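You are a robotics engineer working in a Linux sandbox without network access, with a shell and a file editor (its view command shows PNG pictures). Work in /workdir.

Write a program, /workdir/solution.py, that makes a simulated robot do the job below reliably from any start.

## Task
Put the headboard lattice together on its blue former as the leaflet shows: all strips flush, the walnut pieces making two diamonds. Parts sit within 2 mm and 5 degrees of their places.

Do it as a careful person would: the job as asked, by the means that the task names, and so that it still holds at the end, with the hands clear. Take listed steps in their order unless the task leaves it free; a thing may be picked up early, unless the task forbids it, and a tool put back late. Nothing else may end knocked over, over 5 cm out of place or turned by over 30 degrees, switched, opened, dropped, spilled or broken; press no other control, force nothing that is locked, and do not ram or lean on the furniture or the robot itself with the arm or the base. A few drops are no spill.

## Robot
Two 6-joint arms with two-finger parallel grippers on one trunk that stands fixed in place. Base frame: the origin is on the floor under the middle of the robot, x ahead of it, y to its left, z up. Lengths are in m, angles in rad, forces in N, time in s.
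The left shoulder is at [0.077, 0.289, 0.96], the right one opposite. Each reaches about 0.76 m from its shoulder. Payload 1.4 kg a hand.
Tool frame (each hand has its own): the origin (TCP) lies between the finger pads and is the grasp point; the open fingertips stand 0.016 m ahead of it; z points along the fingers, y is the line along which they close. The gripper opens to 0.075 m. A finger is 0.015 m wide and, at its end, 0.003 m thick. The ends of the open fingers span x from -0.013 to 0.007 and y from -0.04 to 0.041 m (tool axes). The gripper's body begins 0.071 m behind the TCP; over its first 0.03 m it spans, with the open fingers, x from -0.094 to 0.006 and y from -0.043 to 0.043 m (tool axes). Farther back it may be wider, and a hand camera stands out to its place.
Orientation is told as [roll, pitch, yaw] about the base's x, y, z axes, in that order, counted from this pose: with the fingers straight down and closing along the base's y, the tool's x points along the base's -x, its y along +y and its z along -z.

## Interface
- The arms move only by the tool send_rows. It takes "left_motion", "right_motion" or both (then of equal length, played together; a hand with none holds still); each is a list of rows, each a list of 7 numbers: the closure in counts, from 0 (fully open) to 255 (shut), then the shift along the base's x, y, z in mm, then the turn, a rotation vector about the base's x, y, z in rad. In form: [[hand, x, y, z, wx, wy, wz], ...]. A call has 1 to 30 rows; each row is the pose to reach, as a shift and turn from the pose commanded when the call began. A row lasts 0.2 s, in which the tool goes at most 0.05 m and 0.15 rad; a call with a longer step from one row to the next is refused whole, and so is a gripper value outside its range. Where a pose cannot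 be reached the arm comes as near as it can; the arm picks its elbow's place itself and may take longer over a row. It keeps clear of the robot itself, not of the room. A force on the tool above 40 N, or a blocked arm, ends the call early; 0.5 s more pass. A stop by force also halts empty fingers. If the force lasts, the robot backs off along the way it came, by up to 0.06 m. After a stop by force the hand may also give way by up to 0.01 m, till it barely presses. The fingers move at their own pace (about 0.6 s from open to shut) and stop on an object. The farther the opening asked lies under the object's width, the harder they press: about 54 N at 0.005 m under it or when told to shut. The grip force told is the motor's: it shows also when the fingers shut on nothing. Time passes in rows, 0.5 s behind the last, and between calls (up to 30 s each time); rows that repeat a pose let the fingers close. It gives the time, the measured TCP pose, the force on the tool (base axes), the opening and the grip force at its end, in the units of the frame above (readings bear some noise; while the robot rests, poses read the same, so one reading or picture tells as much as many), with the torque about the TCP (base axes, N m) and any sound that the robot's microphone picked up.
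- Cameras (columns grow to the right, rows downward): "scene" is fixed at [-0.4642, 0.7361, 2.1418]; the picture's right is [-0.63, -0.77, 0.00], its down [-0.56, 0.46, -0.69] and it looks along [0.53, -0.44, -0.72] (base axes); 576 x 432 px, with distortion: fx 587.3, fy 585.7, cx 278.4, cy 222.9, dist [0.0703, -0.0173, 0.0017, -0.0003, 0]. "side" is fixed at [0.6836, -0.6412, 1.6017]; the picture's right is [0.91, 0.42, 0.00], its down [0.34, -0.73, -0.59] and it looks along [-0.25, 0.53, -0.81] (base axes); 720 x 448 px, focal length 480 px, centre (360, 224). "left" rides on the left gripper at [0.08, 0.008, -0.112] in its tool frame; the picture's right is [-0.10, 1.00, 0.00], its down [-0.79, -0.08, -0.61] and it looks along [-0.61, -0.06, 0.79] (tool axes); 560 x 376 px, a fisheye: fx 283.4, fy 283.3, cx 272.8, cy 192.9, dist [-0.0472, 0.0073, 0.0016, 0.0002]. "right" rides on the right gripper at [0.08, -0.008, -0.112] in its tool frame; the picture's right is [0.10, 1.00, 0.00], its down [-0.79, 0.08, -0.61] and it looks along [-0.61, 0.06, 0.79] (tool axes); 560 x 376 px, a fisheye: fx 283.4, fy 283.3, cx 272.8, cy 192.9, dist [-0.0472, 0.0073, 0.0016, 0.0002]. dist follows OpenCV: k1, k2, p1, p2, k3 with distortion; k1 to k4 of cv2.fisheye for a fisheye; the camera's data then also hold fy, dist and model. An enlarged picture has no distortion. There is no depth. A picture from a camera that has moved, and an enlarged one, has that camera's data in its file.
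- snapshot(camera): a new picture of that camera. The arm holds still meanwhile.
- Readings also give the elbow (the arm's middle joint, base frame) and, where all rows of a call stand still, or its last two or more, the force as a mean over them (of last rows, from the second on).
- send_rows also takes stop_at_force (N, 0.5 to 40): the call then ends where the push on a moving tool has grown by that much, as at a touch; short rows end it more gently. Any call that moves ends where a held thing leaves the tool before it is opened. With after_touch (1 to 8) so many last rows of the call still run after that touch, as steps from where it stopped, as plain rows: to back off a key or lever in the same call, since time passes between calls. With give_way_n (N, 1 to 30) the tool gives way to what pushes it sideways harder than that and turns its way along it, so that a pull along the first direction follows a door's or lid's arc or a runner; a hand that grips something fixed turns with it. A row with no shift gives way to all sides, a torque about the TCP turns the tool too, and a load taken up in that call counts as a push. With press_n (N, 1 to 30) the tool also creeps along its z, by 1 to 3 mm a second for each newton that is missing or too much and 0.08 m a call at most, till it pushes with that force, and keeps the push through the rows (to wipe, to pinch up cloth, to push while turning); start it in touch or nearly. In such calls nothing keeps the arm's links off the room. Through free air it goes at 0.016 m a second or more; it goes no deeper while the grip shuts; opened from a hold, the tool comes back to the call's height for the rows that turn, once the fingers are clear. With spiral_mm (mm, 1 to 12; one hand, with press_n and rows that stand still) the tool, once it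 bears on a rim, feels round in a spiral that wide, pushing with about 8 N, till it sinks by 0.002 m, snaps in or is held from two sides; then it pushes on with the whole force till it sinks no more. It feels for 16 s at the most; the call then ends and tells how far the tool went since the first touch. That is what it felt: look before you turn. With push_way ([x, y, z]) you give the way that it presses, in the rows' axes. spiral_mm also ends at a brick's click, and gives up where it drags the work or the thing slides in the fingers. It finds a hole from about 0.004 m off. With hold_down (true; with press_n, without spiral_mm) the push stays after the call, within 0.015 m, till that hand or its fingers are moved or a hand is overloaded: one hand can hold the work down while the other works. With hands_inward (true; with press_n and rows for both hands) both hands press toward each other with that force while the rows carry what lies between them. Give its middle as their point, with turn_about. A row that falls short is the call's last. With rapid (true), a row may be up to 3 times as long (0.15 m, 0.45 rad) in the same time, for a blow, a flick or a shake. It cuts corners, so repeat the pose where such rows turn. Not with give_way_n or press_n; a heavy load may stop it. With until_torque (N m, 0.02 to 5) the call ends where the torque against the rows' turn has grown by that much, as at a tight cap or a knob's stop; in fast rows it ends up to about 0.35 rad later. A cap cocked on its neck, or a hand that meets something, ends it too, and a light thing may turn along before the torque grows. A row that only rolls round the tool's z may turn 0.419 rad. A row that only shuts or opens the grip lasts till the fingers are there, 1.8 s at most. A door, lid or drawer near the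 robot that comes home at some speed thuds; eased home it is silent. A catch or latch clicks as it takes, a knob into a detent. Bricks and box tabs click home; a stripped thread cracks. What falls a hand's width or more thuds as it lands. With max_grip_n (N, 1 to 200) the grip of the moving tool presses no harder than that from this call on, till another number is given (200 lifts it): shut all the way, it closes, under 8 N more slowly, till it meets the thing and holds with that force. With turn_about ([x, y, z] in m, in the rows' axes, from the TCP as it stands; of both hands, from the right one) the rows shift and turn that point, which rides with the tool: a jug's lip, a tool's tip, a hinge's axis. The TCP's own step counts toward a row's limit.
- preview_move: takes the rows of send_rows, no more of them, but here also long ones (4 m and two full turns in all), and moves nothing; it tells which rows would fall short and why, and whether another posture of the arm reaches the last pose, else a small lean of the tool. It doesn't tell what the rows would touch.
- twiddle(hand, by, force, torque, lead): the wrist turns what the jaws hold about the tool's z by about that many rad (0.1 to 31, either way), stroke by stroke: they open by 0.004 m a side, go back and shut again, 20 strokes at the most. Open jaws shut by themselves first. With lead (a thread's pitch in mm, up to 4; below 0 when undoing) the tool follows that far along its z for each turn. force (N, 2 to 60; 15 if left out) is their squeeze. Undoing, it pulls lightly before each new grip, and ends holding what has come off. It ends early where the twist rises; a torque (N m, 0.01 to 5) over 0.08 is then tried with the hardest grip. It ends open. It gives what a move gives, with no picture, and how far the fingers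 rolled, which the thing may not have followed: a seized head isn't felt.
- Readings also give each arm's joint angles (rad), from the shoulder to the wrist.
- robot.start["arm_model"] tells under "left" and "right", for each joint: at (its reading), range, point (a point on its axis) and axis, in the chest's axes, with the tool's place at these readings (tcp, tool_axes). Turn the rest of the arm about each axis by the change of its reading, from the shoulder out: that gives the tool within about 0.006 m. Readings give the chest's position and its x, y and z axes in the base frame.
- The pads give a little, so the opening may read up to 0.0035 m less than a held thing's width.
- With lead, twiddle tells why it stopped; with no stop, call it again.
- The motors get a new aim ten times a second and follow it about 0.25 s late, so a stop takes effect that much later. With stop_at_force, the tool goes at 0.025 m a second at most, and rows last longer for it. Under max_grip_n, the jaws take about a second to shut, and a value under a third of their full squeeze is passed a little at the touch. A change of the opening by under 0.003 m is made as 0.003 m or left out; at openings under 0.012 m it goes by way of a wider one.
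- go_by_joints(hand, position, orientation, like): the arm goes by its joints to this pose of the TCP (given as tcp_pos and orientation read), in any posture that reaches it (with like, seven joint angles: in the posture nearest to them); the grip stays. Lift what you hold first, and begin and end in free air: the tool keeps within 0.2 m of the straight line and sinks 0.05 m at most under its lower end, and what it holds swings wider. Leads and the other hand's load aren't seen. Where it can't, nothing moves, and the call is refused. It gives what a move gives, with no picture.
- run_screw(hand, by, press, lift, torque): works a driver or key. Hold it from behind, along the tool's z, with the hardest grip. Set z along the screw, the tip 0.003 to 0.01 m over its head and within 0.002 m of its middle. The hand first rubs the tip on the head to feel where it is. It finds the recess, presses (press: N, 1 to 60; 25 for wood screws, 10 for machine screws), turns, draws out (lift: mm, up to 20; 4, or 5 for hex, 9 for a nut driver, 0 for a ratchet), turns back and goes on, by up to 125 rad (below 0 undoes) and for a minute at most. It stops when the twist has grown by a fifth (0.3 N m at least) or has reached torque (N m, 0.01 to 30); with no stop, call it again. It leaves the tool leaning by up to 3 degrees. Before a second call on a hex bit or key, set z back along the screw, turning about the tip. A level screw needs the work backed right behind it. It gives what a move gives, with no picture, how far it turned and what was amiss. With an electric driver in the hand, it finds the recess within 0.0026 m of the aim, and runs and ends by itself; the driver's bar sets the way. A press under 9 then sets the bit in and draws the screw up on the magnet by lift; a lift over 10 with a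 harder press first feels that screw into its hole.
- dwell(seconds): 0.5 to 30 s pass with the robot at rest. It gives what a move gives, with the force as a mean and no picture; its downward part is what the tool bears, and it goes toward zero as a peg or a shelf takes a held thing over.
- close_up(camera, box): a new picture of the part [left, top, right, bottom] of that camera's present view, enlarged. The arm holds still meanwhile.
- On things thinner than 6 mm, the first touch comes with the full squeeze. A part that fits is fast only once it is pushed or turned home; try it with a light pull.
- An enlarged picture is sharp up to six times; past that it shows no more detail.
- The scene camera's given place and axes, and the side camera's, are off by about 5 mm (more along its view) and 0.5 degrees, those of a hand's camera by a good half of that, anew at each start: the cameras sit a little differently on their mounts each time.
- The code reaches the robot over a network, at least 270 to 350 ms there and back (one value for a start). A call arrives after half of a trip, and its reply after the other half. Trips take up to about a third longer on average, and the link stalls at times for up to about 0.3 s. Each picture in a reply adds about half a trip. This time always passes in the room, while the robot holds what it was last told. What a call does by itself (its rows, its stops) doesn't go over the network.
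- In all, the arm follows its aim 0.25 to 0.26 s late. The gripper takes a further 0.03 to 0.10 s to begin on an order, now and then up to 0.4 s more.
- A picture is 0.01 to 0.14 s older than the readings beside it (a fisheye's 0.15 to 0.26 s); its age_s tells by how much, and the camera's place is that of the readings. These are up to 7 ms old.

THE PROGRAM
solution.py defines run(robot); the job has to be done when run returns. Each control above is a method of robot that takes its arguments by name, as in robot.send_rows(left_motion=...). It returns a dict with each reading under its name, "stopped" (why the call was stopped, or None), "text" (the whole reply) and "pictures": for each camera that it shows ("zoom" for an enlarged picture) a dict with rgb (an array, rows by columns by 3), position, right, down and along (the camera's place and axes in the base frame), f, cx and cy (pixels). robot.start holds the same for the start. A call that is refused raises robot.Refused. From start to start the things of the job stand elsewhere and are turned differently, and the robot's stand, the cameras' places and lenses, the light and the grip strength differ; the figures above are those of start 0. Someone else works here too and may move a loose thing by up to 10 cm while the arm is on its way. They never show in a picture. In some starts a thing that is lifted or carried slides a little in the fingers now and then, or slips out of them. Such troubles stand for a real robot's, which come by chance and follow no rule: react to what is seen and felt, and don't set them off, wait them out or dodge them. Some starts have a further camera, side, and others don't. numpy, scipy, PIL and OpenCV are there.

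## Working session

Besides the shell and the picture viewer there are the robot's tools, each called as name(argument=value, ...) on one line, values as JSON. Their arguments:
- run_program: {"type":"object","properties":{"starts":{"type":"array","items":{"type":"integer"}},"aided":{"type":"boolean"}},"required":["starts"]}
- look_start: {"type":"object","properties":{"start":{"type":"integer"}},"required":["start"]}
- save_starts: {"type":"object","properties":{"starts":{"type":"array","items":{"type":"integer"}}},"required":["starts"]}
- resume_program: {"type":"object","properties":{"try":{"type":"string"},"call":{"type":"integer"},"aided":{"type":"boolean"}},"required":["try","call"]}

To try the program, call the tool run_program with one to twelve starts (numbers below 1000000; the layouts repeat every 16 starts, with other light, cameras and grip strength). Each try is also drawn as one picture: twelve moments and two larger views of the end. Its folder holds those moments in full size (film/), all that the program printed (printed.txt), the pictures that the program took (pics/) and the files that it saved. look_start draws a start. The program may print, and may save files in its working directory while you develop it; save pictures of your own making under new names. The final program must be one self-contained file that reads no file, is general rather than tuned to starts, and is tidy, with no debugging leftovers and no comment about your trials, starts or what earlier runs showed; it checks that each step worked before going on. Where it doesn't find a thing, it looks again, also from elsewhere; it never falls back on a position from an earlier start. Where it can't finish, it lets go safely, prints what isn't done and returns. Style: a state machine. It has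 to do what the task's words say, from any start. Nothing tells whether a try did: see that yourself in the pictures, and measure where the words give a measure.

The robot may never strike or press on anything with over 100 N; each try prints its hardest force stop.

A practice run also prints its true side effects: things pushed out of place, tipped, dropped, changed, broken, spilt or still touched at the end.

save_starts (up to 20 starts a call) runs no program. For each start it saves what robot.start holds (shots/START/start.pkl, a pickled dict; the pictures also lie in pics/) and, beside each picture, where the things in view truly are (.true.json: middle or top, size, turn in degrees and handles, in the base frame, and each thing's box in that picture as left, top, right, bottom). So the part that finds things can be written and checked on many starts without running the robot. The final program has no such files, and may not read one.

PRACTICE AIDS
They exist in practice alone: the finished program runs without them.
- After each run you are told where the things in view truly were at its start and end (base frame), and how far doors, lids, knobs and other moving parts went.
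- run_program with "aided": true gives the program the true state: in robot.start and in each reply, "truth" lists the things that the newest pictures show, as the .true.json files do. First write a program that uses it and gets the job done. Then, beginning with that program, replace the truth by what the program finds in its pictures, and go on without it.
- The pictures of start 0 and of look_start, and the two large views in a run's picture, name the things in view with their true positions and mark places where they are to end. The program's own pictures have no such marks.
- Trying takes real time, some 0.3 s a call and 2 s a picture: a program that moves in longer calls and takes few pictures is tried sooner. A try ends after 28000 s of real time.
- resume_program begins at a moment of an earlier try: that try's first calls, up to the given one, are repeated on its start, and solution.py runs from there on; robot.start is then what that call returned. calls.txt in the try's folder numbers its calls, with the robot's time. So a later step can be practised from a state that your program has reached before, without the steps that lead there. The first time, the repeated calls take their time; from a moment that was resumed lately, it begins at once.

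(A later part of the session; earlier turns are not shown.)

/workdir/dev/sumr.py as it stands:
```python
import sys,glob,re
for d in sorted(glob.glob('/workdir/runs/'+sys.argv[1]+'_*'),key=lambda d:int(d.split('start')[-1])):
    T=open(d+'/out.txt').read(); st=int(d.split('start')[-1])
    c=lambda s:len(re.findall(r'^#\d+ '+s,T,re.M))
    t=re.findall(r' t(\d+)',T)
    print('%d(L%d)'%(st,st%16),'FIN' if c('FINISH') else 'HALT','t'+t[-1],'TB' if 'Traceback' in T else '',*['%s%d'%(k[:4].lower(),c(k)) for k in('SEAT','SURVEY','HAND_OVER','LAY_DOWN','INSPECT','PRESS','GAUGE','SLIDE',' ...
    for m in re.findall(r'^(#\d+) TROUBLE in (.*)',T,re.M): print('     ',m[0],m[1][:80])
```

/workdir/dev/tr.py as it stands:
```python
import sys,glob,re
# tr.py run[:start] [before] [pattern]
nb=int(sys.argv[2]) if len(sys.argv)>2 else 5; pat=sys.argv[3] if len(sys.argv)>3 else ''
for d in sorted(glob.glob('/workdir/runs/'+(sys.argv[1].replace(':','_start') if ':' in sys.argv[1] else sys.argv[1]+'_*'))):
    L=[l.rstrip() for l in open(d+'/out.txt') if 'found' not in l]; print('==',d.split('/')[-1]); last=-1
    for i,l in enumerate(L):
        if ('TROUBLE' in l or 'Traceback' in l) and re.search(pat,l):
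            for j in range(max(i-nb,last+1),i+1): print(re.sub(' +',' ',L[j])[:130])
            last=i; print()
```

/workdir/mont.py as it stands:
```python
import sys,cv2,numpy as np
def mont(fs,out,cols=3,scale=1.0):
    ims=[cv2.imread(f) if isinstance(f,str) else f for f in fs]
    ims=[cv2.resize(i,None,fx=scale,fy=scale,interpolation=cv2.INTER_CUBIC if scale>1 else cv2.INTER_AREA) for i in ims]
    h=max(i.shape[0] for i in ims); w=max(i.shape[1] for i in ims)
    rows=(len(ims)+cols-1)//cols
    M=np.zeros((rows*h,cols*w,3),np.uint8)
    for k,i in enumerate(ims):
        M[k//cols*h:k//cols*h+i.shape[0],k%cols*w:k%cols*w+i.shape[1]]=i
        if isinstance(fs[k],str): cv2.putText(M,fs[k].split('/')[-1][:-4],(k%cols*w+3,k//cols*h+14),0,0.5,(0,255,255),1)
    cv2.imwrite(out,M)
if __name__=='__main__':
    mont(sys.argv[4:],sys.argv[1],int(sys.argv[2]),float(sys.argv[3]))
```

run_program(starts=[68,70,71,74,78,79,80,81,82,83,84,87])

```text
start 68: the program ran to its end; ended at 1508 s after 581 calls; force stops 0; side effects: none; picture: runs/051_start68/film.png
truly, at the start (base frame, m): long lattice strip middle [0.4, -0.1, 0.749], turned -90.0 degrees; long lattice strip middle [0.441, -0.1, 0.749], turned -90.0 degrees; long lattice strip middle [0.482, -0.1, 0.749], turned -90.0 degrees; short lattice strip middle [0.508, 0.11, 0.749], turned 84.0 degrees; short lattice strip middle [0.55, 0.156, 0.749], turned -90.0 degrees; short lattice strip middle [0.55, 0.196, 0.749], turned -90.0 degrees; short lattice strip middle [0.55, 0.236, 0.749], turned -90.0 degrees; short lattice strip middle [0.55, 0.276, 0.749], turned -90.0 degrees; walnut diagonal middle [0.482, -0.359, 0.749], turned 125.0 degrees; walnut diagonal middle [0.698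, -0.448, 0.749], turned 93.0 degrees; walnut diagonal middle [0.409, -0.427, 0.749], turned -16.0 degrees; walnut diagonal middle [0.383, -0.317, 0.749], turned -146.0 degrees; walnut diagonal middle [0.535, -0.359, 0.749], turned 87.0 degrees; walnut diagonal middle [0.61, -0.356, 0.749], turned 0.0 degrees; walnut diagonal middle [0.525, -0.458, 0.749], turned -177.0 degrees; walnut diagonal middle [0.695, -0.341, 0.749], turned 110.0 degrees
truly, at the end (base frame, m): long lattice strip middle [0.677, -0.093, 0.774], turned -89.0 degrees; long lattice strip middle [0.537, -0.094, 0.774], turned -89.0 degrees; long lattice strip middle [0.607, -0.093, 0.774], turned -89.0 degrees; short lattice strip middle [0.609, -0.233, 0.774], turned 91.0 degrees; short lattice strip middle [0.604, 0.046, 0.774], turned -89.0 degrees; short lattice strip middle [0.605, -0.024, 0.774], turned -89.0 degrees; short lattice strip middle [0.606, -0.094, 0.774], turned -89.0 degrees; short lattice strip middle [0.608, -0.163, 0.774], turned -89.0 degrees; walnut diagonal middle [0.569, 0.011, 0.774], turned -134.0 degrees; walnut diagonal middle [0.639, 0.012, 0.774], turned 135.0 degrees; walnut diagonal middle [0.571, -0.059, 0.774], turned -44.0 degrees; walnut diagonal middle [0.643, -0.198, 0.774], turned -133.0 degrees; walnut diagonal middle [0.573, -0.199, 0.774], turned -45.0 degrees; walnut diagonal middle [0.642, -0.128, 0.774], turned -44.0 degrees; walnut diagonal middle [0.572, -0.129, 0.774], turned -134.0 degrees; walnut diagonal middle [0.641, -0.058, 0.774], turned -134.0 degrees
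Could not pick a part up: the short strip is not where it was
Could not guide the part into its place: the walnut piece does not go in

start 70: the program ran to its end; ended at 1278 s after 517 calls; force stops 0; side effects: none; picture: runs/051_start70/film.png
truly, at the start (base frame, m): long lattice strip middle [0.35, 0.05, 0.749], turned -90.0 degrees; long lattice strip middle [0.391, 0.05, 0.749], turned -90.0 degrees; long lattice strip middle [0.432, 0.05, 0.749], turned -90.0 degrees; short lattice strip middle [0.5, 0.266, 0.749], turned -90.0 degrees; short lattice strip middle [0.5, 0.306, 0.749], turned -90.0 degrees; short lattice strip middle [0.5, 0.346, 0.749], turned -90.0 degrees; short lattice strip middle [0.5, 0.386, 0.749], turned -90.0 degrees; short lattice strip middle [0.5, 0.426, 0.749], turned -90.0 degrees; walnut diagonal middle [0.377, -0.177, 0.749], turned 5.0 degrees; walnut diagonal middle [0.588, -0.17, 0.749], turned 4.0 degrees; walnut diagonal middle [0.353, -0.262, 0.749], turned -71.0 degrees; walnut diagonal middle [0.471, -0.29, 0.749], turned 67.0 degrees; walnut diagonal middle [0.566, -0.256, 0.749], turned -38.0 degrees; walnut diagonal middle [0.56, -0.206, 0.749], turned 0.0 degrees; walnut diagonal middle [0.561, -0.324, 0.74], turned 165.0 degrees; walnut diagonal middle [0.646, -0.254, 0.749], turned 103.0 degrees
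truly, at the end (base frame, m): long lattice strip middle [0.64, 0.052, 0.774], turned -89.0 degrees; long lattice strip middle [0.5, 0.05, 0.774], turned -89.0 degrees; long lattice strip middle [0.57, 0.051, 0.774], turned -89.0 degrees; short lattice strip middle [0.57, -0.019, 0.774], turned -89.0 degrees; short lattice strip middle [0.569, 0.052, 0.774], turned -89.0 degrees; short lattice strip middle [0.567, 0.192, 0.774], turned -89.0 degrees; short lattice strip middle [0.568, 0.121, 0.774], turned -89.0 degrees; short lattice strip middle [0.571, -0.089, 0.774], turned -89.0 degrees; walnut diagonal middle [0.535, 0.016, 0.774], turned 46.0 degrees; walnut diagonal middle [0.606, -0.053, 0.774], turned 47.0 degrees; walnut diagonal middle [0.534, 0.086, 0.774], turned -44.0 degrees; walnut diagonal middle [0.604, 0.087, 0.774], turned 46.0 degrees; walnut diagonal middle [0.532, 0.156, 0.774], turned 47.0 degrees; walnut diagonal middle [0.535, -0.054, 0.774], turned -45.0 degrees; walnut diagonal middle [0.602, 0.157, 0.774], turned 135.0 degrees; walnut diagonal middle [0.604, 0.017, 0.774], turned 135.0 degrees
Could not pick a part up: the left arm was stopped: stopped in row 6 (left hand): the held thing left the tool; the commanded pose is now the measured one

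start 71: the program ran to its end; ended at 1370 s after 527 calls; force stops 0; side effects: none; picture: runs/051_start71/film.png
truly, at the start (base frame, m): long lattice strip middle [0.3, 0.0, 0.749], turned -90.0 degrees; long lattice strip middle [0.341, 0.0, 0.749], turned -90.0 degrees; long lattice strip middle [0.382, 0.0, 0.749], turned -90.0 degrees; short lattice strip middle [0.45, 0.216, 0.749], turned -90.0 degrees; short lattice strip middle [0.45, 0.256, 0.749], turned -90.0 degrees; short lattice strip middle [0.45, 0.296, 0.749], turned -90.0 degrees; short lattice strip middle [0.477, 0.333, 0.749], turned -92.0 degrees; short lattice strip middle [0.45, 0.376, 0.749], turned -90.0 degrees; walnut diagonal middle [0.444, -0.238, 0.749], turned -37.0 degrees; walnut diagonal middle [0.307, -0.254, 0.749], turned -173.0 degrees; walnut diagonal middle [0.34, -0.206, 0.749], turned 171.0 degrees; walnut diagonal middle [0.427, -0.292, 0.749], turned 175.0 degrees; walnut diagonal middle [0.365, -0.368, 0.74], turned -180.0 degrees; walnut diagonal middle [0.532, -0.388, 0.74], turned 147.0 degrees; walnut diagonal middle [0.591, -0.247, 0.749], turned 98.0 degrees; walnut diagonal middle [0.603, -0.363, 0.748], turned 110.0 degrees
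truly, at the end (base frame, m): long lattice strip middle [0.441, 0.001, 0.774], turned -90.0 degrees; long lattice strip middle [0.511, 0.001, 0.774], turned -90.0 degrees; long lattice strip middle [0.581, 0.001, 0.774], turned -90.0 degrees; short lattice strip middle [0.511, -0.069, 0.774], turned -90.0 degrees; short lattice strip middle [0.511, 0.001, 0.774], turned -90.0 degrees; short lattice strip middle [0.511, 0.071, 0.774], turned -90.0 degrees; short lattice strip middle [0.511, 0.142, 0.774], turned -90.0 degrees; short lattice strip middle [0.511, -0.139, 0.774], turned -90.0 degrees; walnut diagonal middle [0.476, -0.104, 0.774], turned 135.0 degrees; walnut diagonal middle [0.476, 0.036, 0.774], turned -45.0 degrees; walnut diagonal middle [0.546, -0.034, 0.774], turned -45.0 degrees; walnut diagonal middle [0.476, -0.034, 0.774], turned -135.0 degrees; walnut diagonal middle [0.546, 0.036, 0.774], turned 45.0 degrees; walnut diagonal middle [0.476, 0.106, 0.774], turned -135.0 degrees; walnut diagonal middle [0.546, 0.106, 0.774], turned 134.0 degrees; walnut diagonal middle [0.546, -0.104, 0.774], turned -135.0 degrees
Could not pick a part up: the walnut piece is not in the fingers
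Could not pick a part up: the walnut piece lies otherwise than it seemed

start 74: the program ran to its end; ended at 1194 s after 481 calls; force stops 0; side effects: none; picture: runs/051_start74/film.png
truly, at the start (base frame, m): long lattice strip middle [0.25, -0.05, 0.749], turned -90.0 degrees; long lattice strip middle [0.291, -0.05, 0.749], turned -90.0 degrees; long lattice strip middle [0.332, -0.05, 0.749], turned -90.0 degrees; short lattice strip middle [0.4, 0.166, 0.749], turned -90.0 degrees; short lattice strip middle [0.4, 0.206, 0.749], turned -90.0 degrees; short lattice strip middle [0.4, 0.246, 0.749], turned -90.0 degrees; short lattice strip middle [0.332, 0.289, 0.749], turned 97.0 degrees; short lattice strip middle [0.4, 0.326, 0.749], turned -90.0 degrees; walnut diagonal middle [0.302, -0.392, 0.749], turned 97.0 degrees; walnut diagonal middle [0.48, -0.424, 0.74], turned -7.0 degrees; walnut diagonal middle [0.238, -0.348, 0.749], turned 173.0 degrees; walnut diagonal middle [0.345, -0.358, 0.749], turned 72.0 degrees; walnut diagonal middle [0.268, -0.279, 0.749], turned -86.0 degrees; walnut diagonal middle [0.51, -0.285, 0.749], turned -86.0 degrees; walnut diagonal middle [0.387, -0.339, 0.749], turned -102.0 degrees; walnut diagonal middle [0.444, -0.252, 0.749], turned -177.0 degrees
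truly, at the end (base frame, m): long lattice strip middle [0.391, -0.05, 0.774], turned -90.0 degrees; long lattice strip middle [0.461, -0.05, 0.774], turned -90.0 degrees; long lattice strip middle [0.531, -0.05, 0.774], turned -90.0 degrees; short lattice strip middle [0.461, 0.02, 0.774], turned -90.0 degrees; short lattice strip middle [0.461, 0.09, 0.774], turned -90.0 degrees; short lattice strip middle [0.461, -0.19, 0.774], turned -90.0 degrees; short lattice strip middle [0.461, -0.12, 0.774], turned 90.0 degrees; short lattice strip middle [0.461, -0.05, 0.774], turned -90.0 degrees; walnut diagonal middle [0.496, -0.015, 0.774], turned -135.0 degrees; walnut diagonal middle [0.425, -0.155, 0.774], turned -45.0 degrees; walnut diagonal middle [0.495, 0.056, 0.774], turned -45.0 degrees; walnut diagonal middle [0.425, -0.015, 0.774], turned 135.0 degrees; walnut diagonal middle [0.496, -0.085, 0.774], turned -45.0 degrees; walnut diagonal middle [0.425, -0.086, 0.774], turned 45.0 degrees; walnut diagonal middle [0.425, 0.055, 0.774], turned -135.0 degrees; walnut diagonal middle [0.496, -0.155, 0.774], turned -135.0 degrees

start 78: the program ran to its end; ended at 1221 s after 488 calls; force stops 0; side effects: none; picture: runs/051_start78/film.png
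truly, at the start (base frame, m): long lattice strip middle [0.35, -0.1, 0.749], turned -90.0 degrees; long lattice strip middle [0.391, -0.1, 0.749], turned -90.0 degrees; long lattice strip middle [0.432, -0.1, 0.749], turned -90.0 degrees; short lattice strip middle [0.5, 0.116, 0.749], turned -90.0 degrees; short lattice strip middle [0.5, 0.156, 0.749], turned -90.0 degrees; short lattice strip middle [0.5, 0.196, 0.749], turned -90.0 degrees; short lattice strip middle [0.5, 0.236, 0.749], turned -90.0 degrees; short lattice strip middle [0.5, 0.276, 0.749], turned -90.0 degrees; walnut diagonal middle [0.403, -0.433, 0.749], turned 177.0 degrees; walnut diagonal middle [0.475, -0.47, 0.74], turned -3.0 degrees; walnut diagonal middle [0.47, -0.36, 0.749], turned -48.0 degrees; walnut diagonal middle [0.374, -0.47, 0.74], turned 180.0 degrees; walnut diagonal middle [0.582, -0.332, 0.749], turned -5.0 degrees; walnut diagonal middle [0.596, -0.375, 0.749], turned 1.0 degrees; walnut diagonal middle [0.351, -0.367, 0.749], turned 105.0 degrees; walnut diagonal middle [0.631, -0.483, 0.745], turned -53.0 degrees
truly, at the end (base frame, m): long lattice strip middle [0.642, -0.099, 0.774], turned -90.0 degrees; long lattice strip middle [0.502, -0.1, 0.774], turned -90.0 degrees; long lattice strip middle [0.572, -0.1, 0.774], turned -90.0 degrees; short lattice strip middle [0.572, -0.17, 0.774], turned -90.0 degrees; short lattice strip middle [0.572, -0.1, 0.774], turned -90.0 degrees; short lattice strip middle [0.571, 0.041, 0.774], turned -90.0 degrees; short lattice strip middle [0.571, -0.03, 0.774], turned -90.0 degrees; short lattice strip middle [0.573, -0.24, 0.774], turned -90.0 degrees; walnut diagonal middle [0.536, 0.005, 0.774], turned -134.0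 degrees; walnut diagonal middle [0.606, -0.065, 0.774], turned 46.0 degrees; walnut diagonal middle [0.536, -0.065, 0.774], turned -45.0 degrees; walnut diagonal middle [0.607, -0.205, 0.774], turned -134.0 degrees; walnut diagonal middle [0.537, -0.205, 0.774], turned -45.0 degrees; walnut diagonal middle [0.537, -0.135, 0.774], turned 46.0 degrees; walnut diagonal middle [0.607, -0.135, 0.774], turned 135.0 degrees; walnut diagonal middle [0.606, 0.006, 0.774], turned -46.0 degrees

start 79: the program ran to its end; ended at 1173 s after 468 calls; force stops 0; side effects: none; picture: runs/051_start79/film.png
truly, at the start (base frame, m): long lattice strip middle [0.3, -0.1, 0.749], turned -90.0 degrees; long lattice strip middle [0.341, -0.1, 0.749], turned -90.0 degrees; long lattice strip middle [0.382, -0.1, 0.749], turned -90.0 degrees; short lattice strip middle [0.45, 0.116, 0.749], turned -90.0 degrees; short lattice strip middle [0.45, 0.156, 0.749], turned -90.0 degrees; short lattice strip middle [0.561, 0.194, 0.749], turned 93.0 degrees; short lattice strip middle [0.45, 0.236, 0.749], turned -90.0 degrees; short lattice strip middle [0.45, 0.276, 0.749], turned -90.0 degrees; walnut diagonal middle [0.609, -0.345, 0.749], turned 43.0 degrees; walnut diagonal middle [0.3, -0.476, 0.74], turned -167.0 degrees; walnut diagonal middle [0.39, -0.396, 0.749], turned 0.0 degrees; walnut diagonal middle [0.313, -0.393, 0.749], turned 88.0 degrees; walnut diagonal middle [0.51, -0.316, 0.749], turned 0.0 degrees; walnut diagonal middle [0.473, -0.385, 0.749], turned -55.0 degrees; walnut diagonal middle [0.458, -0.474, 0.74], turned 1.0 degrees; walnut diagonal middle [0.567, -0.445, 0.749], turned 65.0 degrees
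truly, at the end (base frame, m): long lattice strip middle [0.441, -0.1, 0.774], turned -90.0 degrees; long lattice strip middle [0.511, -0.1, 0.774], turned -90.0 degrees; long lattice strip middle [0.581, -0.1, 0.774], turned -90.0 degrees; short lattice strip middle [0.511, -0.1, 0.774], turned -90.0 degrees; short lattice strip middle [0.511, -0.03, 0.774], turned -90.0 degrees; short lattice strip middle [0.511, 0.04, 0.774], turned 90.0 degrees; short lattice strip middle [0.511, -0.17, 0.774], turned -90.0 degrees; short lattice strip middle [0.511, -0.24, 0.774], turned -90.0 degrees; walnut diagonal middle [0.476, 0.005, 0.774], turned 45.0 degrees; walnut diagonal middle [0.546, 0.005, 0.774], turned -45.0 degrees; walnut diagonal middle [0.475, -0.205, 0.774], turned -45.0 degrees; walnut diagonal middle [0.476, -0.135, 0.774], turned -135.0 degrees; walnut diagonal middle [0.546, -0.205, 0.774], turned 45.0 degrees; walnut diagonal middle [0.476, -0.065, 0.774], turned -46.0 degrees; walnut diagonal middle [0.546, -0.135, 0.774], turned -45.0 degrees; walnut diagonal middle [0.546, -0.065, 0.774], turned 45.0 degrees

start 80: the program ran to its end; ended at 1304 s after 536 calls; force stops 0; side effects: none; picture: runs/051_start80/film.png
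truly, at the start (base frame, m): long lattice strip middle [0.35, 0.0, 0.749], turned -90.0 degrees; long lattice strip middle [0.391, 0.0, 0.749], turned -90.0 degrees; long lattice strip middle [0.432, 0.0, 0.749], turned -90.0 degrees; short lattice strip middle [0.5, 0.216, 0.749], turned -90.0 degrees; short lattice strip middle [0.483, 0.254, 0.749], turned 93.0 degrees; short lattice strip middle [0.5, 0.296, 0.749], turned -90.0 degrees; short lattice strip middle [0.574, 0.329, 0.749], turned -88.0 degrees; short lattice strip middle [0.5, 0.376, 0.749], turned -90.0 degrees; walnut diagonal middle [0.352, -0.237, 0.749], turned -43.0 degrees; walnut diagonal middle [0.659, -0.347, 0.749], turned 143.0 degrees; walnut diagonal middle [0.428, -0.313, 0.749], turned 177.0 degrees; walnut diagonal middle [0.34, -0.346, 0.749], turned 122.0 degrees; walnut diagonal middle [0.411, -0.225, 0.749], turned -87.0 degrees; walnut diagonal middle [0.61, -0.243, 0.749], turned 6.0 degrees; walnut diagonal middle [0.56, -0.296, 0.749], turned 0.0 degrees; walnut diagonal middle [0.56, -0.336, 0.749], turned 0.0 degrees
truly, at the end (base frame, m): long lattice strip middle [0.629, 0.014, 0.774], turned -89.0 degrees; long lattice strip middle [0.489, 0.012, 0.774], turned -89.0 degrees; long lattice strip middle [0.559, 0.013, 0.774], turned -89.0 degrees; short lattice strip middle [0.561, -0.127, 0.774], turned -89.0 degrees; short lattice strip middle [0.559, 0.013, 0.774], turned 91.0 degrees; short lattice strip middle [0.557, 0.153, 0.774], turned -89.0 degrees; short lattice strip middle [0.56, -0.057, 0.774], turned -89.0 degrees; short lattice strip middle [0.558, 0.082, 0.774], turned -89.0 degrees; walnut diagonal middle [0.523, 0.047, 0.774], turned -44.0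 degrees; walnut diagonal middle [0.594, 0.048, 0.774], turned -134.0 degrees; walnut diagonal middle [0.592, 0.118, 0.774], turned -45.0 degrees; walnut diagonal middle [0.594, -0.021, 0.774], turned -45.0 degrees; walnut diagonal middle [0.522, 0.117, 0.774], turned -134.0 degrees; walnut diagonal middle [0.595, -0.092, 0.774], turned 46.0 degrees; walnut diagonal middle [0.524, -0.023, 0.774], turned 46.0 degrees; walnut diagonal middle [0.525, -0.093, 0.774], turned -45.0 degrees

start 81: the program ran to its end; ended at 1482 s after 596 calls; force stops 0; side effects: none; picture: runs/051_start81/film.png
truly, at the start (base frame, m): long lattice strip middle [0.4, 0.0, 0.749], turned -90.0 degrees; long lattice strip middle [0.441, 0.0, 0.749], turned -90.0 degrees; long lattice strip middle [0.482, 0.0, 0.749], turned -90.0 degrees; short lattice strip middle [0.55, 0.216, 0.749], turned -90.0 degrees; short lattice strip middle [0.55, 0.256, 0.749], turned -90.0 degrees; short lattice strip middle [0.55, 0.296, 0.749], turned -90.0 degrees; short lattice strip middle [0.55, 0.336, 0.749], turned -90.0 degrees; short lattice strip middle [0.55, 0.376, 0.749], turned -90.0 degrees; walnut diagonal middle [0.427, -0.294, 0.749], turned -89.0 degrees; walnut diagonal middle [0.616, -0.344, 0.749], turned 9.0 degrees; walnut diagonal middle [0.49, -0.296, 0.749], turned 0.0 degrees; walnut diagonal middle [0.384, -0.258, 0.749], turned -83.0 degrees; walnut diagonal middle [0.497, -0.373, 0.734], turned -4.0 degrees; walnut diagonal middle [0.448, -0.199, 0.749], turned -9.0 degrees; walnut diagonal middle [0.689, -0.225, 0.749], turned 171.0 degrees; walnut diagonal middle [0.695, -0.296, 0.749], turned 6.0 degrees
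truly, at the end (base frame, m): long lattice strip middle [0.681, 0.011, 0.774], turned -89.0 degrees; long lattice strip middle [0.611, 0.01, 0.774], turned -89.0 degrees; long lattice strip middle [0.541, 0.01, 0.774], turned -89.0 degrees; short lattice strip middle [0.609, 0.15, 0.774], turned -89.0 degrees; short lattice strip middle [0.612, -0.129, 0.774], turned -89.0 degrees; short lattice strip middle [0.611, 0.011, 0.774], turned -89.0 degrees; short lattice strip middle [0.61, 0.08, 0.774], turned -89.0 degrees; short lattice strip middle [0.611, -0.059, 0.774], turned -89.0 degrees; walnut diagonal middle [0.576, -0.025, 0.774], turned 46.0 degrees; walnut diagonal middle [0.574, 0.115, 0.774], turned 47.0 degrees; walnut diagonal middle [0.577, -0.095, 0.774], turned -45.0 degrees; walnut diagonal middle [0.575, 0.045, 0.774], turned -44.0 degrees; walnut diagonal middle [0.644, 0.116, 0.774], turned -45.0 degrees; walnut diagonal middle [0.646, -0.024, 0.774], turned -45.0 degrees; walnut diagonal middle [0.645, 0.046, 0.774], turned -134.0 degrees; walnut diagonal middle [0.647, -0.094, 0.774], turned 47.0 degrees
Could not pick a part up: the short strip is not where it was

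start 82: the program ran to its end; ended at 1310 s after 522 calls; force stops 0; side effects: none; picture: runs/051_start82/film.png
truly, at the start (base frame, m): long lattice strip middle [0.242, -0.059, 0.749], turned 84.0 degrees; long lattice strip middle [0.291, -0.1, 0.749], turned -90.0 degrees; long lattice strip middle [0.332, -0.1, 0.749], turned -90.0 degrees; short lattice strip middle [0.4, 0.116, 0.749], turned -90.0 degrees; short lattice strip middle [0.4, 0.156, 0.749], turned -90.0 degrees; short lattice strip middle [0.4, 0.196, 0.749], turned -90.0 degrees; short lattice strip middle [0.4, 0.236, 0.749], turned -90.0 degrees; short lattice strip middle [0.4, 0.276, 0.749], turned -90.0 degrees; walnut diagonal middle [0.328, -0.326, 0.749], turned -34.0 degrees; walnut diagonal middle [0.241, -0.398, 0.749], turned -141.0 degrees; walnut diagonal middle [0.34, -0.396, 0.749], turned 0.0 degrees; walnut diagonal middle [0.264, -0.481, 0.734], turned 176.0 degrees; walnut diagonal middle [0.547, -0.458, 0.749], turned 127.0 degrees; walnut diagonal middle [0.472, -0.452, 0.749], turned -44.0 degrees; walnut diagonal middle [0.528, -0.318, 0.749], turned 176.0 degrees; walnut diagonal middle [0.233, -0.31, 0.749], turned 161.0 degrees
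truly, at the end (base frame, m): long lattice strip middle [0.391, -0.1, 0.774], turned 90.0 degrees; long lattice strip middle [0.461, -0.1, 0.774], turned -90.0 degrees; long lattice strip middle [0.531, -0.1, 0.774], turned -90.0 degrees; short lattice strip middle [0.461, -0.1, 0.774], turned -90.0 degrees; short lattice strip middle [0.461, -0.17, 0.774], turned -90.0 degrees; short lattice strip middle [0.461, 0.04, 0.774], turned -90.0 degrees; short lattice strip middle [0.461, -0.24, 0.774], turned -90.0 degrees; short lattice strip middle [0.461, -0.03, 0.774], turned -90.0 degrees; walnut diagonal middle [0.425, -0.206, 0.774], turned -45.0 degrees; walnut diagonal middle [0.496, -0.136, 0.774], turned 135.0 degrees; walnut diagonal middle [0.425, 0.004, 0.774], turned 45.0 degrees; walnut diagonal middle [0.495, 0.005, 0.774], turned 134.0 degrees; walnut diagonal middle [0.425, -0.066, 0.774], turned 135.0 degrees; walnut diagonal middle [0.425, -0.136, 0.774], turned 45.0 degrees; walnut diagonal middle [0.496, -0.205, 0.774], turned -135.0 degrees; walnut diagonal middle [0.495, -0.065, 0.774], turned -134.0 degrees
Could not pick a part up: the short strip is not where it was
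Could not guide the part into its place: the walnut piece does not go in
Could not guide the part into its place: the walnut piece does not go in

start 83: the program ran to its end; ended at 1440 s after 543 calls; force stops 0; side effects: none; picture: runs/051_start83/film.png
truly, at the start (base frame, m): long lattice strip middle [0.3, -0.05, 0.749], turned -90.0 degrees; long lattice strip middle [0.341, -0.05, 0.749], turned -90.0 degrees; long lattice strip middle [0.382, -0.05, 0.749], turned -90.0 degrees; short lattice strip middle [0.365, 0.172, 0.749], turned -96.0 degrees; short lattice strip middle [0.45, 0.206, 0.749], turned -90.0 degrees; short lattice strip middle [0.45, 0.246, 0.749], turned -90.0 degrees; short lattice strip middle [0.493, 0.28, 0.749], turned 86.0 degrees; short lattice strip middle [0.45, 0.326, 0.749], turned -90.0 degrees; walnut diagonal middle [0.39, -0.266, 0.749], turned 0.0 degrees; walnut diagonal middle [0.39, -0.306, 0.749], turned 0.0 degrees; walnut diagonal middle [0.485, -0.329, 0.749], turned 145.0 degrees; walnut diagonal middle [0.362, -0.399, 0.749], turned 65.0 degrees; walnut diagonal middle [0.51, -0.266, 0.749], turned 0.0 degrees; walnut diagonal middle [0.607, -0.313, 0.749], turned 22.0 degrees; walnut diagonal middle [0.499, -0.398, 0.749], turned -143.0 degrees; walnut diagonal middle [0.279, -0.375, 0.749], turned 16.0 degrees
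truly, at the end (base frame, m): long lattice strip middle [0.441, -0.051, 0.774], turned -90.0 degrees; long lattice strip middle [0.511, -0.051, 0.774], turned -90.0 degrees; long lattice strip middle [0.582, -0.051, 0.774], turned -90.0 degrees; short lattice strip middle [0.511, -0.121, 0.774], turned -90.0 degrees; short lattice strip middle [0.511, 0.089, 0.774], turned -90.0 degrees; short lattice strip middle [0.511, 0.019, 0.774], turned -90.0 degrees; short lattice strip middle [0.511, -0.051, 0.774], turned 90.0 degrees; short lattice strip middle [0.512, -0.191, 0.774], turned -90.0 degrees; walnut diagonal middle [0.476, -0.156, 0.774], turned -45.0 degrees; walnut diagonal middle [0.546, -0.156, 0.774], turned 45.0 degrees; walnut diagonal middle [0.476, -0.086, 0.774], turned -135.0 degrees; walnut diagonal middle [0.546, 0.054, 0.774], turned 134.0 degrees; walnut diagonal middle [0.546, -0.086, 0.774], turned -46.0 degrees; walnut diagonal middle [0.476, 0.054, 0.774], turned 45.0 degrees; walnut diagonal middle [0.546, -0.016, 0.774], turned -135.0 degrees; walnut diagonal middle [0.476, -0.016, 0.774], turned 135.0 degrees
Could not pick a part up: the left arm was stopped: stopped in row 5 (left hand): the held thing left the tool; the commanded pose is now the measured one
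Could not guide the part into its place: the walnut piece does not go in
Could not guide the part into its place: the walnut piece does not go in
Could not guide the part into its place: the walnut piece does not go in

start 84: the program ran to its end; ended at 1340 s after 550 calls; force stops 0; side effects: none; picture: runs/051_start84/film.png
truly, at the start (base frame, m): long lattice strip middle [0.4, -0.1, 0.749], turned -90.0 degrees; long lattice strip middle [0.441, -0.1, 0.749], turned -90.0 degrees; long lattice strip middle [0.482, -0.1, 0.749], turned -90.0 degrees; short lattice strip middle [0.508, 0.11, 0.749], turned 84.0 degrees; short lattice strip middle [0.55, 0.156, 0.749], turned -90.0 degrees; short lattice strip middle [0.55, 0.196, 0.749], turned -90.0 degrees; short lattice strip middle [0.55, 0.236, 0.749], turned -90.0 degrees; short lattice strip middle [0.55, 0.276, 0.749], turned -90.0 degrees; walnut diagonal middle [0.482, -0.359, 0.749], turned 125.0 degrees; walnut diagonal middle [0.698, -0.448, 0.749], turned 93.0 degrees; walnut diagonal middle [0.409, -0.427, 0.749], turned -16.0 degrees; walnut diagonal middle [0.383, -0.317, 0.749], turned -146.0 degrees; walnut diagonal middle [0.535, -0.359, 0.749], turned 87.0 degrees; walnut diagonal middle [0.61, -0.356, 0.749], turned 0.0 degrees; walnut diagonal middle [0.525, -0.458, 0.749], turned -177.0 degrees; walnut diagonal middle [0.695, -0.341, 0.749], turned 110.0 degrees
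truly, at the end (base frame, m): long lattice strip middle [0.68, -0.098, 0.774], turned -89.0 degrees; long lattice strip middle [0.54, -0.099, 0.774], turned -89.0 degrees; long lattice strip middle [0.61, -0.099, 0.774], turned -89.0 degrees; short lattice strip middle [0.608, 0.042, 0.774], turned 91.0 degrees; short lattice strip middle [0.61, -0.099, 0.774], turned -89.0 degrees; short lattice strip middle [0.609, -0.029, 0.774], turned -89.0 degrees; short lattice strip middle [0.611, -0.169, 0.774], turned -89.0 degrees; short lattice strip middle [0.611, -0.239, 0.774], turned -89.0 degrees; walnut diagonal middle [0.646, -0.203, 0.774], turned -134.0 degrees; walnut diagonal middle [0.643, 0.007, 0.774], turned 134.0 degrees; walnut diagonal middle [0.573, 0.006, 0.774], turned 47.0 degrees; walnut diagonal middle [0.575, -0.134, 0.774], turned -134.0 degrees; walnut diagonal middle [0.576, -0.204, 0.774], turned -45.0 degrees; walnut diagonal middle [0.645, -0.133, 0.774], turned -45.0 degrees; walnut diagonal middle [0.574, -0.064, 0.774], turned 135.0 degrees; walnut diagonal middle [0.644, -0.064, 0.774], turned -134.0 degrees

start 87: the program ran to its end; ended at 1451 s after 565 calls; force stops 0; side effects: none; picture: runs/051_start87/film.png
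truly, at the start (base frame, m): long lattice strip middle [0.3, 0.0, 0.749], turned -90.0 degrees; long lattice strip middle [0.341, 0.0, 0.749], turned -90.0 degrees; long lattice strip middle [0.382, 0.0, 0.749], turned -90.0 degrees; short lattice strip middle [0.45, 0.216, 0.749], turned -90.0 degrees; short lattice strip middle [0.45, 0.256, 0.749], turned -90.0 degrees; short lattice strip middle [0.45, 0.296, 0.749], turned -90.0 degrees; short lattice strip middle [0.477, 0.333, 0.749], turned -92.0 degrees; short lattice strip middle [0.45, 0.376, 0.749], turned -90.0 degrees; walnut diagonal middle [0.444, -0.238, 0.749], turned -37.0 degrees; walnut diagonal middle [0.307, -0.254, 0.749], turned -173.0 degrees; walnut diagonal middle [0.34, -0.206, 0.749], turned 171.0 degrees; walnut diagonal middle [0.427, -0.292, 0.749], turned 175.0 degrees; walnut diagonal middle [0.365, -0.368, 0.74], turned -180.0 degrees; walnut diagonal middle [0.532, -0.388, 0.74], turned 147.0 degrees; walnut diagonal middle [0.591, -0.247, 0.749], turned 98.0 degrees; walnut diagonal middle [0.603, -0.363, 0.748], turned 110.0 degrees
truly, at the end (base frame, m): long lattice strip middle [0.441, 0.001, 0.774], turned -90.0 degrees; long lattice strip middle [0.511, 0.001, 0.774], turned -90.0 degrees; long lattice strip middle [0.581, 0.001, 0.774], turned -90.0 degrees; short lattice strip middle [0.511, -0.069, 0.774], turned 90.0 degrees; short lattice strip middle [0.511, -0.139, 0.774], turned -90.0 degrees; short lattice strip middle [0.511, 0.001, 0.774], turned -90.0 degrees; short lattice strip middle [0.511, 0.071, 0.774], turned -90.0 degrees; short lattice strip middle [0.511, 0.141, 0.774], turned -90.0 degrees; walnut diagonal middle [0.546, 0.036, 0.774],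 turned 45.0 degrees; walnut diagonal middle [0.475, -0.105, 0.774], turned 135.0 degrees; walnut diagonal middle [0.476, 0.036, 0.774], turned 135.0 degrees; walnut diagonal middle [0.476, -0.035, 0.774], turned -135.0 degrees; walnut diagonal middle [0.546, -0.105, 0.774], turned 45.0 degrees; walnut diagonal middle [0.475, 0.106, 0.774], turned -135.0 degrees; walnut diagonal middle [0.545, 0.106, 0.774], turned 134.0 degrees; walnut diagonal middle [0.546, -0.034, 0.774], turned 135.0 degrees
Could not pick a part up: the short strip is not where it was
Could not pick a part up: the short strip is not where it was
Could not guide the part into its place: the right arm was stopped: stopped in row 7 (right hand): the held thing left the tool; the commanded pose is now the measured one
Could not hand the part over, to turn it upright: the walnut piece is not where it was
```

```bash
cd /workdir && cp -r src src_v9 && python dev/sumr.py 051 && python dev/tr.py 051:83 14 'does not go in' | cut -c1-150
```

```text
68(L4) FIN t1501  seat17 surv2 lay_3 insp10 0
      #189 pick : the short strip is not where it was
      #528 seat : the walnut piece does not go in
70(L6) FIN t1271  seat16 surv2 lay_2 insp3 stop1 0
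      #57 pick : the left arm was stopped: stopped in row 6 (left hand): the held thing le
71(L7) FIN t1364  seat16 surv2 lay_5 insp6 0
      #315 pick : the walnut piece is not in the fingers
      #387 pick : the walnut piece lies otherwise than it seemed
74(L10) FIN t1186  seat16 surv1 lay_3 insp4 0
78(L14) FIN t1215  seat16 surv1 lay_2 insp4 0
79(L15) FIN t1166  seat16 surv1 lay_3 insp5 0
80(L0) FIN t1296  seat16 surv1 lay_4 insp5 0
81(L1) FIN t1474  seat16 surv2 hand1 lay_3 insp6 gaug2 slid1 0
      #161 pick : the short strip is not where it was
82(L2) FIN t1304  seat18 surv2 hand1 lay_3 insp8 gaug1 0
      #185 pick : the short strip is not where it was
      #269 seat : the walnut piece does not go in
      #279 seat : the walnut piece does not go in
83(L3) FIN t1432  seat19 surv2 hand1 lay_2 insp11 stop1 0
      #225 pick : the left arm was stopped: stopped in row 5 (left hand): the held thing le
      #351 seat : the walnut piece does not go in
      #361 seat : the walnut piece does not go in
      #374 seat : the walnut piece does not go in
84(L4) FIN t1332  seat16 surv1 lay_3 insp4 0
87(L7) FIN t1443  seat17 surv4 hand2 lay_4 insp11 stop1 0
      #114 pick : the short strip is not where it was
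      #164 pick : the short strip is not where it was
      #385 seat : the right arm was stopped: stopped in row 7 (right hand): the held thing 
      #411 hand_over : the walnut piece is not where it was
== 051_start83
#330 play x -1.6 A -0.7 -1.1 B -0.5 -0.4 r -0.6 f 0.6 0.0 1.9
#332 CHECK right t865
#334 place walnut piece at x -35, y 105 [0. 0.4] q 0.71 0.77
#334 CHOOSE 1.6s walnut piece [274 -370 748 y10 up1.0] along -9 dir [-0.3 0. -1. ]
#334 PICK right t867
#336 part q 0.67 5.7 1.3 0.9 | -0.1 -0.3 7.6
#338 part q 0.74 -5.9 1.2 -2.0 | 2.1 -2.0 1.1
#340 took w 7.2 -1.0 0.0 -0.4 | 0.0 0.1 0.0
#342 SEAT right t885 walnut piece at x -35, y 35
#344 look x-17.3 A -3.6 46.0 B -4.9 44.9 r 0.2 q 0.81 0.84 dF [-1.4 -1.1 3.4] dH -3.8 0.2 3.8 | -0.0 0.5 0.2
#348 play x-12.2 A -0.8 27.6 B -2.7 28.0 r -0.6 f 0.8 -1.0 4.1
#349 play x-12.9 A -0.7 14.4 B -3.2 21.8 r -3.4 f 0.3 -3.4 1.1
#350 play x 16.0 A -0.0 12.0 B -3.7 14.7 r -3.5 f -0.8 2.0 0.3
#351 play x 16.5 A 2.0 34.5 B -1.7 34.6 r -3.0 f 0.2 -0.4 -0.8
#351 TROUBLE in seat : the walnut piece does not go in

#351 RECOVER right t916
#353 SEAT right t918 walnut piece at x -35, y 35
#355 look x -8.5 A 1.7 45.2 B 1.0 45.2 r 0.6 q 0.55 0.83 dF [ 1.1 -2. 3.1] dH 0.1 0.0 0.2 | 0.0 -0.0 0.0
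#358 play x-12.9 A -0.5 25.3 B -2.6 25.8 r -0.0 f 0.7 -1.0 4.6
#359 play x-12.5 A 1.2 13.8 B -0.7 20.5 r -2.2 f -0.1 -2.7 1.2
#360 play x 16.0 A 0.2 10.3 B -0.6 13.4 r -2.7 f -0.6 -4.3 0.7
#361 play x 15.3 A -1.8 32.2 B -2.8 32.8 r -3.3 f 0.1 -0.4 -0.7
#361 TROUBLE in seat : the walnut piece does not go in

#361 RECOVER right t941
#363 SEAT right t942 walnut piece at x -35, y 35
#365 look x-11.7 A 0.0 42.3 B -1.9 42.1 r 0.1 q 0.36 0.84 dF [-0.1 1.1 3.5] dH -0.3 0.0 0.3 | 0.0 -0.0 -0.0
#367 play x-12.6 A 2.9 14.5 B 0.8 14.8 r 0.3 f -0.0 0.8 1.9
#368 play x -9.9 A 0.5 13.3 B -1.5 19.3 r -2.9 f -0.3 -3.3 2.0
#369 play x 4.1 A -0.1 12.3 B -2.1 17.8 r -2.7 f -3.3 1.2 0.6
#370 play x 1.2 A -1.0 8.1 B -0.6 10.8 r -0.3 f -0.6 4.4 3.1
#371 play x 2.4 A -1.0 8.0 B -0.8 6.6 r -0.5 f -0.7 -0.6 3.6
#372 play x 2.5 A -1.1 7.6 B -0.8 5.6 r -0.2 f -0.9 -1.3 3.1
#373 play x 2.6 A -0.9 7.0 B -0.6 4.8 r 0.1 f -1.5 -1.0 3.6
#374 play x 2.4 A 0.3 30.9 B 0.5 31.1 r 0.5 f -0.0 1.3 -0.6
#374 TROUBLE in seat : the walnut piece does not go in
```

```bash
cd /workdir && cat dev/show.py | head -40; grep -n -A14 '^#374 RECOVER' runs/051_start83/out.txt | cut -c1-150; python dev/show.py 051:83 3 1 1 - 336 338 341 344 355 365
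```

```text
import sys; sys.path.insert(0,'/workdir/dev'); sys.path.insert(0,'/workdir')
import pickle,glob,numpy as np,cv2
from mont import mont
def stream(f):
    out=[]
    try:
        with open(f,'rb') as h:
            while True: out.append(pickle.load(h))
    except (EOFError,FileNotFoundError,pickle.UnpicklingError): return out
def rundir(r): return r if '/' in r else glob.glob('/workdir/runs/%s*'%r.replace(':','_start'))[0] if ':' not in r else '/workdir/runs/'+r.replace(':','_start')
def picfiles(d):
    calls=stream(d+'/calls.pkl'); ns=[c[2].get('n',i) for i,c in enumerate(calls) if c[0] in('snapshot','close_up')]
    fs=sorted([f for f in glob.glob(d+'/pics/*.png')],key=lambda f:int(f.split('/')[-1].split('_')[0]))
    fs=[f for f in fs if not f.split('/')[-1].startswith('000')]
    return dict(zip(ns,fs[-len(ns):] if len(fs)>len(ns) else fs))
def overlay(d,n,k=1,crop=None,marks=True,fits=None,pf=None):
    pf=pf or picfiles(d); n=min(pf,key=lambda m:abs(m-n)); im=cv2.imread(pf[n]); x0=y0=0
    if crop: x0,y0,x1,y1=crop; im=im[y0:y1,x0:x1]
    im=cv2.resize(im,None,fx=k,fy=k,interpolation=cv2.INTER_CUBIC)
    if marks:
      for f in fits or stream(d+'/fits.pkl'):
        if f['n']==n and f['q']>=marks-1:
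            for uv,g in zip(f['uv'],f['good']):
                p=(uv-(x0,y0)+.5)*k-.5; cv2.circle(im,(int(p[0]*16),int(p[1]*16)),int(7*max(k,1.5)),(0,255,0) if g>0.5 else (0,0,255),-1,cv2.LINE_AA,4)
    cv2.putText(im,'#%d'%n,(3,14),0,0.5,(0,255,255),1); return im
if __name__=='__main__':
    # show.py run:start cols scale marks(0 none, 1+minq) crop|- n...
    d=rundir(sys.argv[1]); crop=None if sys.argv[5]=='-' else [int(v) for v in sys.argv[5].split(',')]
    fits=stream(d+'/fits.pkl'); pf=picfiles(d)
    mont([overlay(d,int(n),float(sys.argv[3]),crop,float(sys.argv[4]),fits,pf) for n in sys.argv[6:]],'/workdir/v/a.png',int(sys.argv[2]),1.0)
215:#374 RECOVER right t986
216-#375 LAY_DOWN right t987 walnut piece at x -35, y 35
217-#381 INSPECT right t1002
218-#384  place long strip at x 70, y 0 [-0.1  0.2] q 0.83 0.84
219-#384 INSPECT right t1011
220-#386  place short strip at x 0, y 0 [-0.2 -0.3] q 0.92 0.92
221-#386 INSPECT right t1018
222-#388  place walnut piece at x -35, y -105 [0.4 1.3] q 0.96 0.96
223-#389 CHOOSE 0.5s walnut piece [335 10 758 y136 up1.0] along 0 dir [-0.3  0.  -0.9]
224-#389 PICK left t1029
225-#391  part  q 0.70 0.5 2.7 -7.4 | 0.4 -2.1 -0.5 
226-#393  part  q 0.68 -0.7 0.8 -0.5 | 0.2 0.4 0.0 
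227-#397  took  w 7.2 0.1 -0.0 0.3 | 0.0 0.1 0.0
228-#399 SEAT left t1048 walnut piece at x -35, y 35
229-#401  look  x-11.8 A -0.1  49.0 B -2.3  48.0 r  0.3  q 0.39 0.82 dF [ 1.2 -1.6 -0.7] dH -0.1 -0.0 0.5 | 0.2 0.0 -0.1
```

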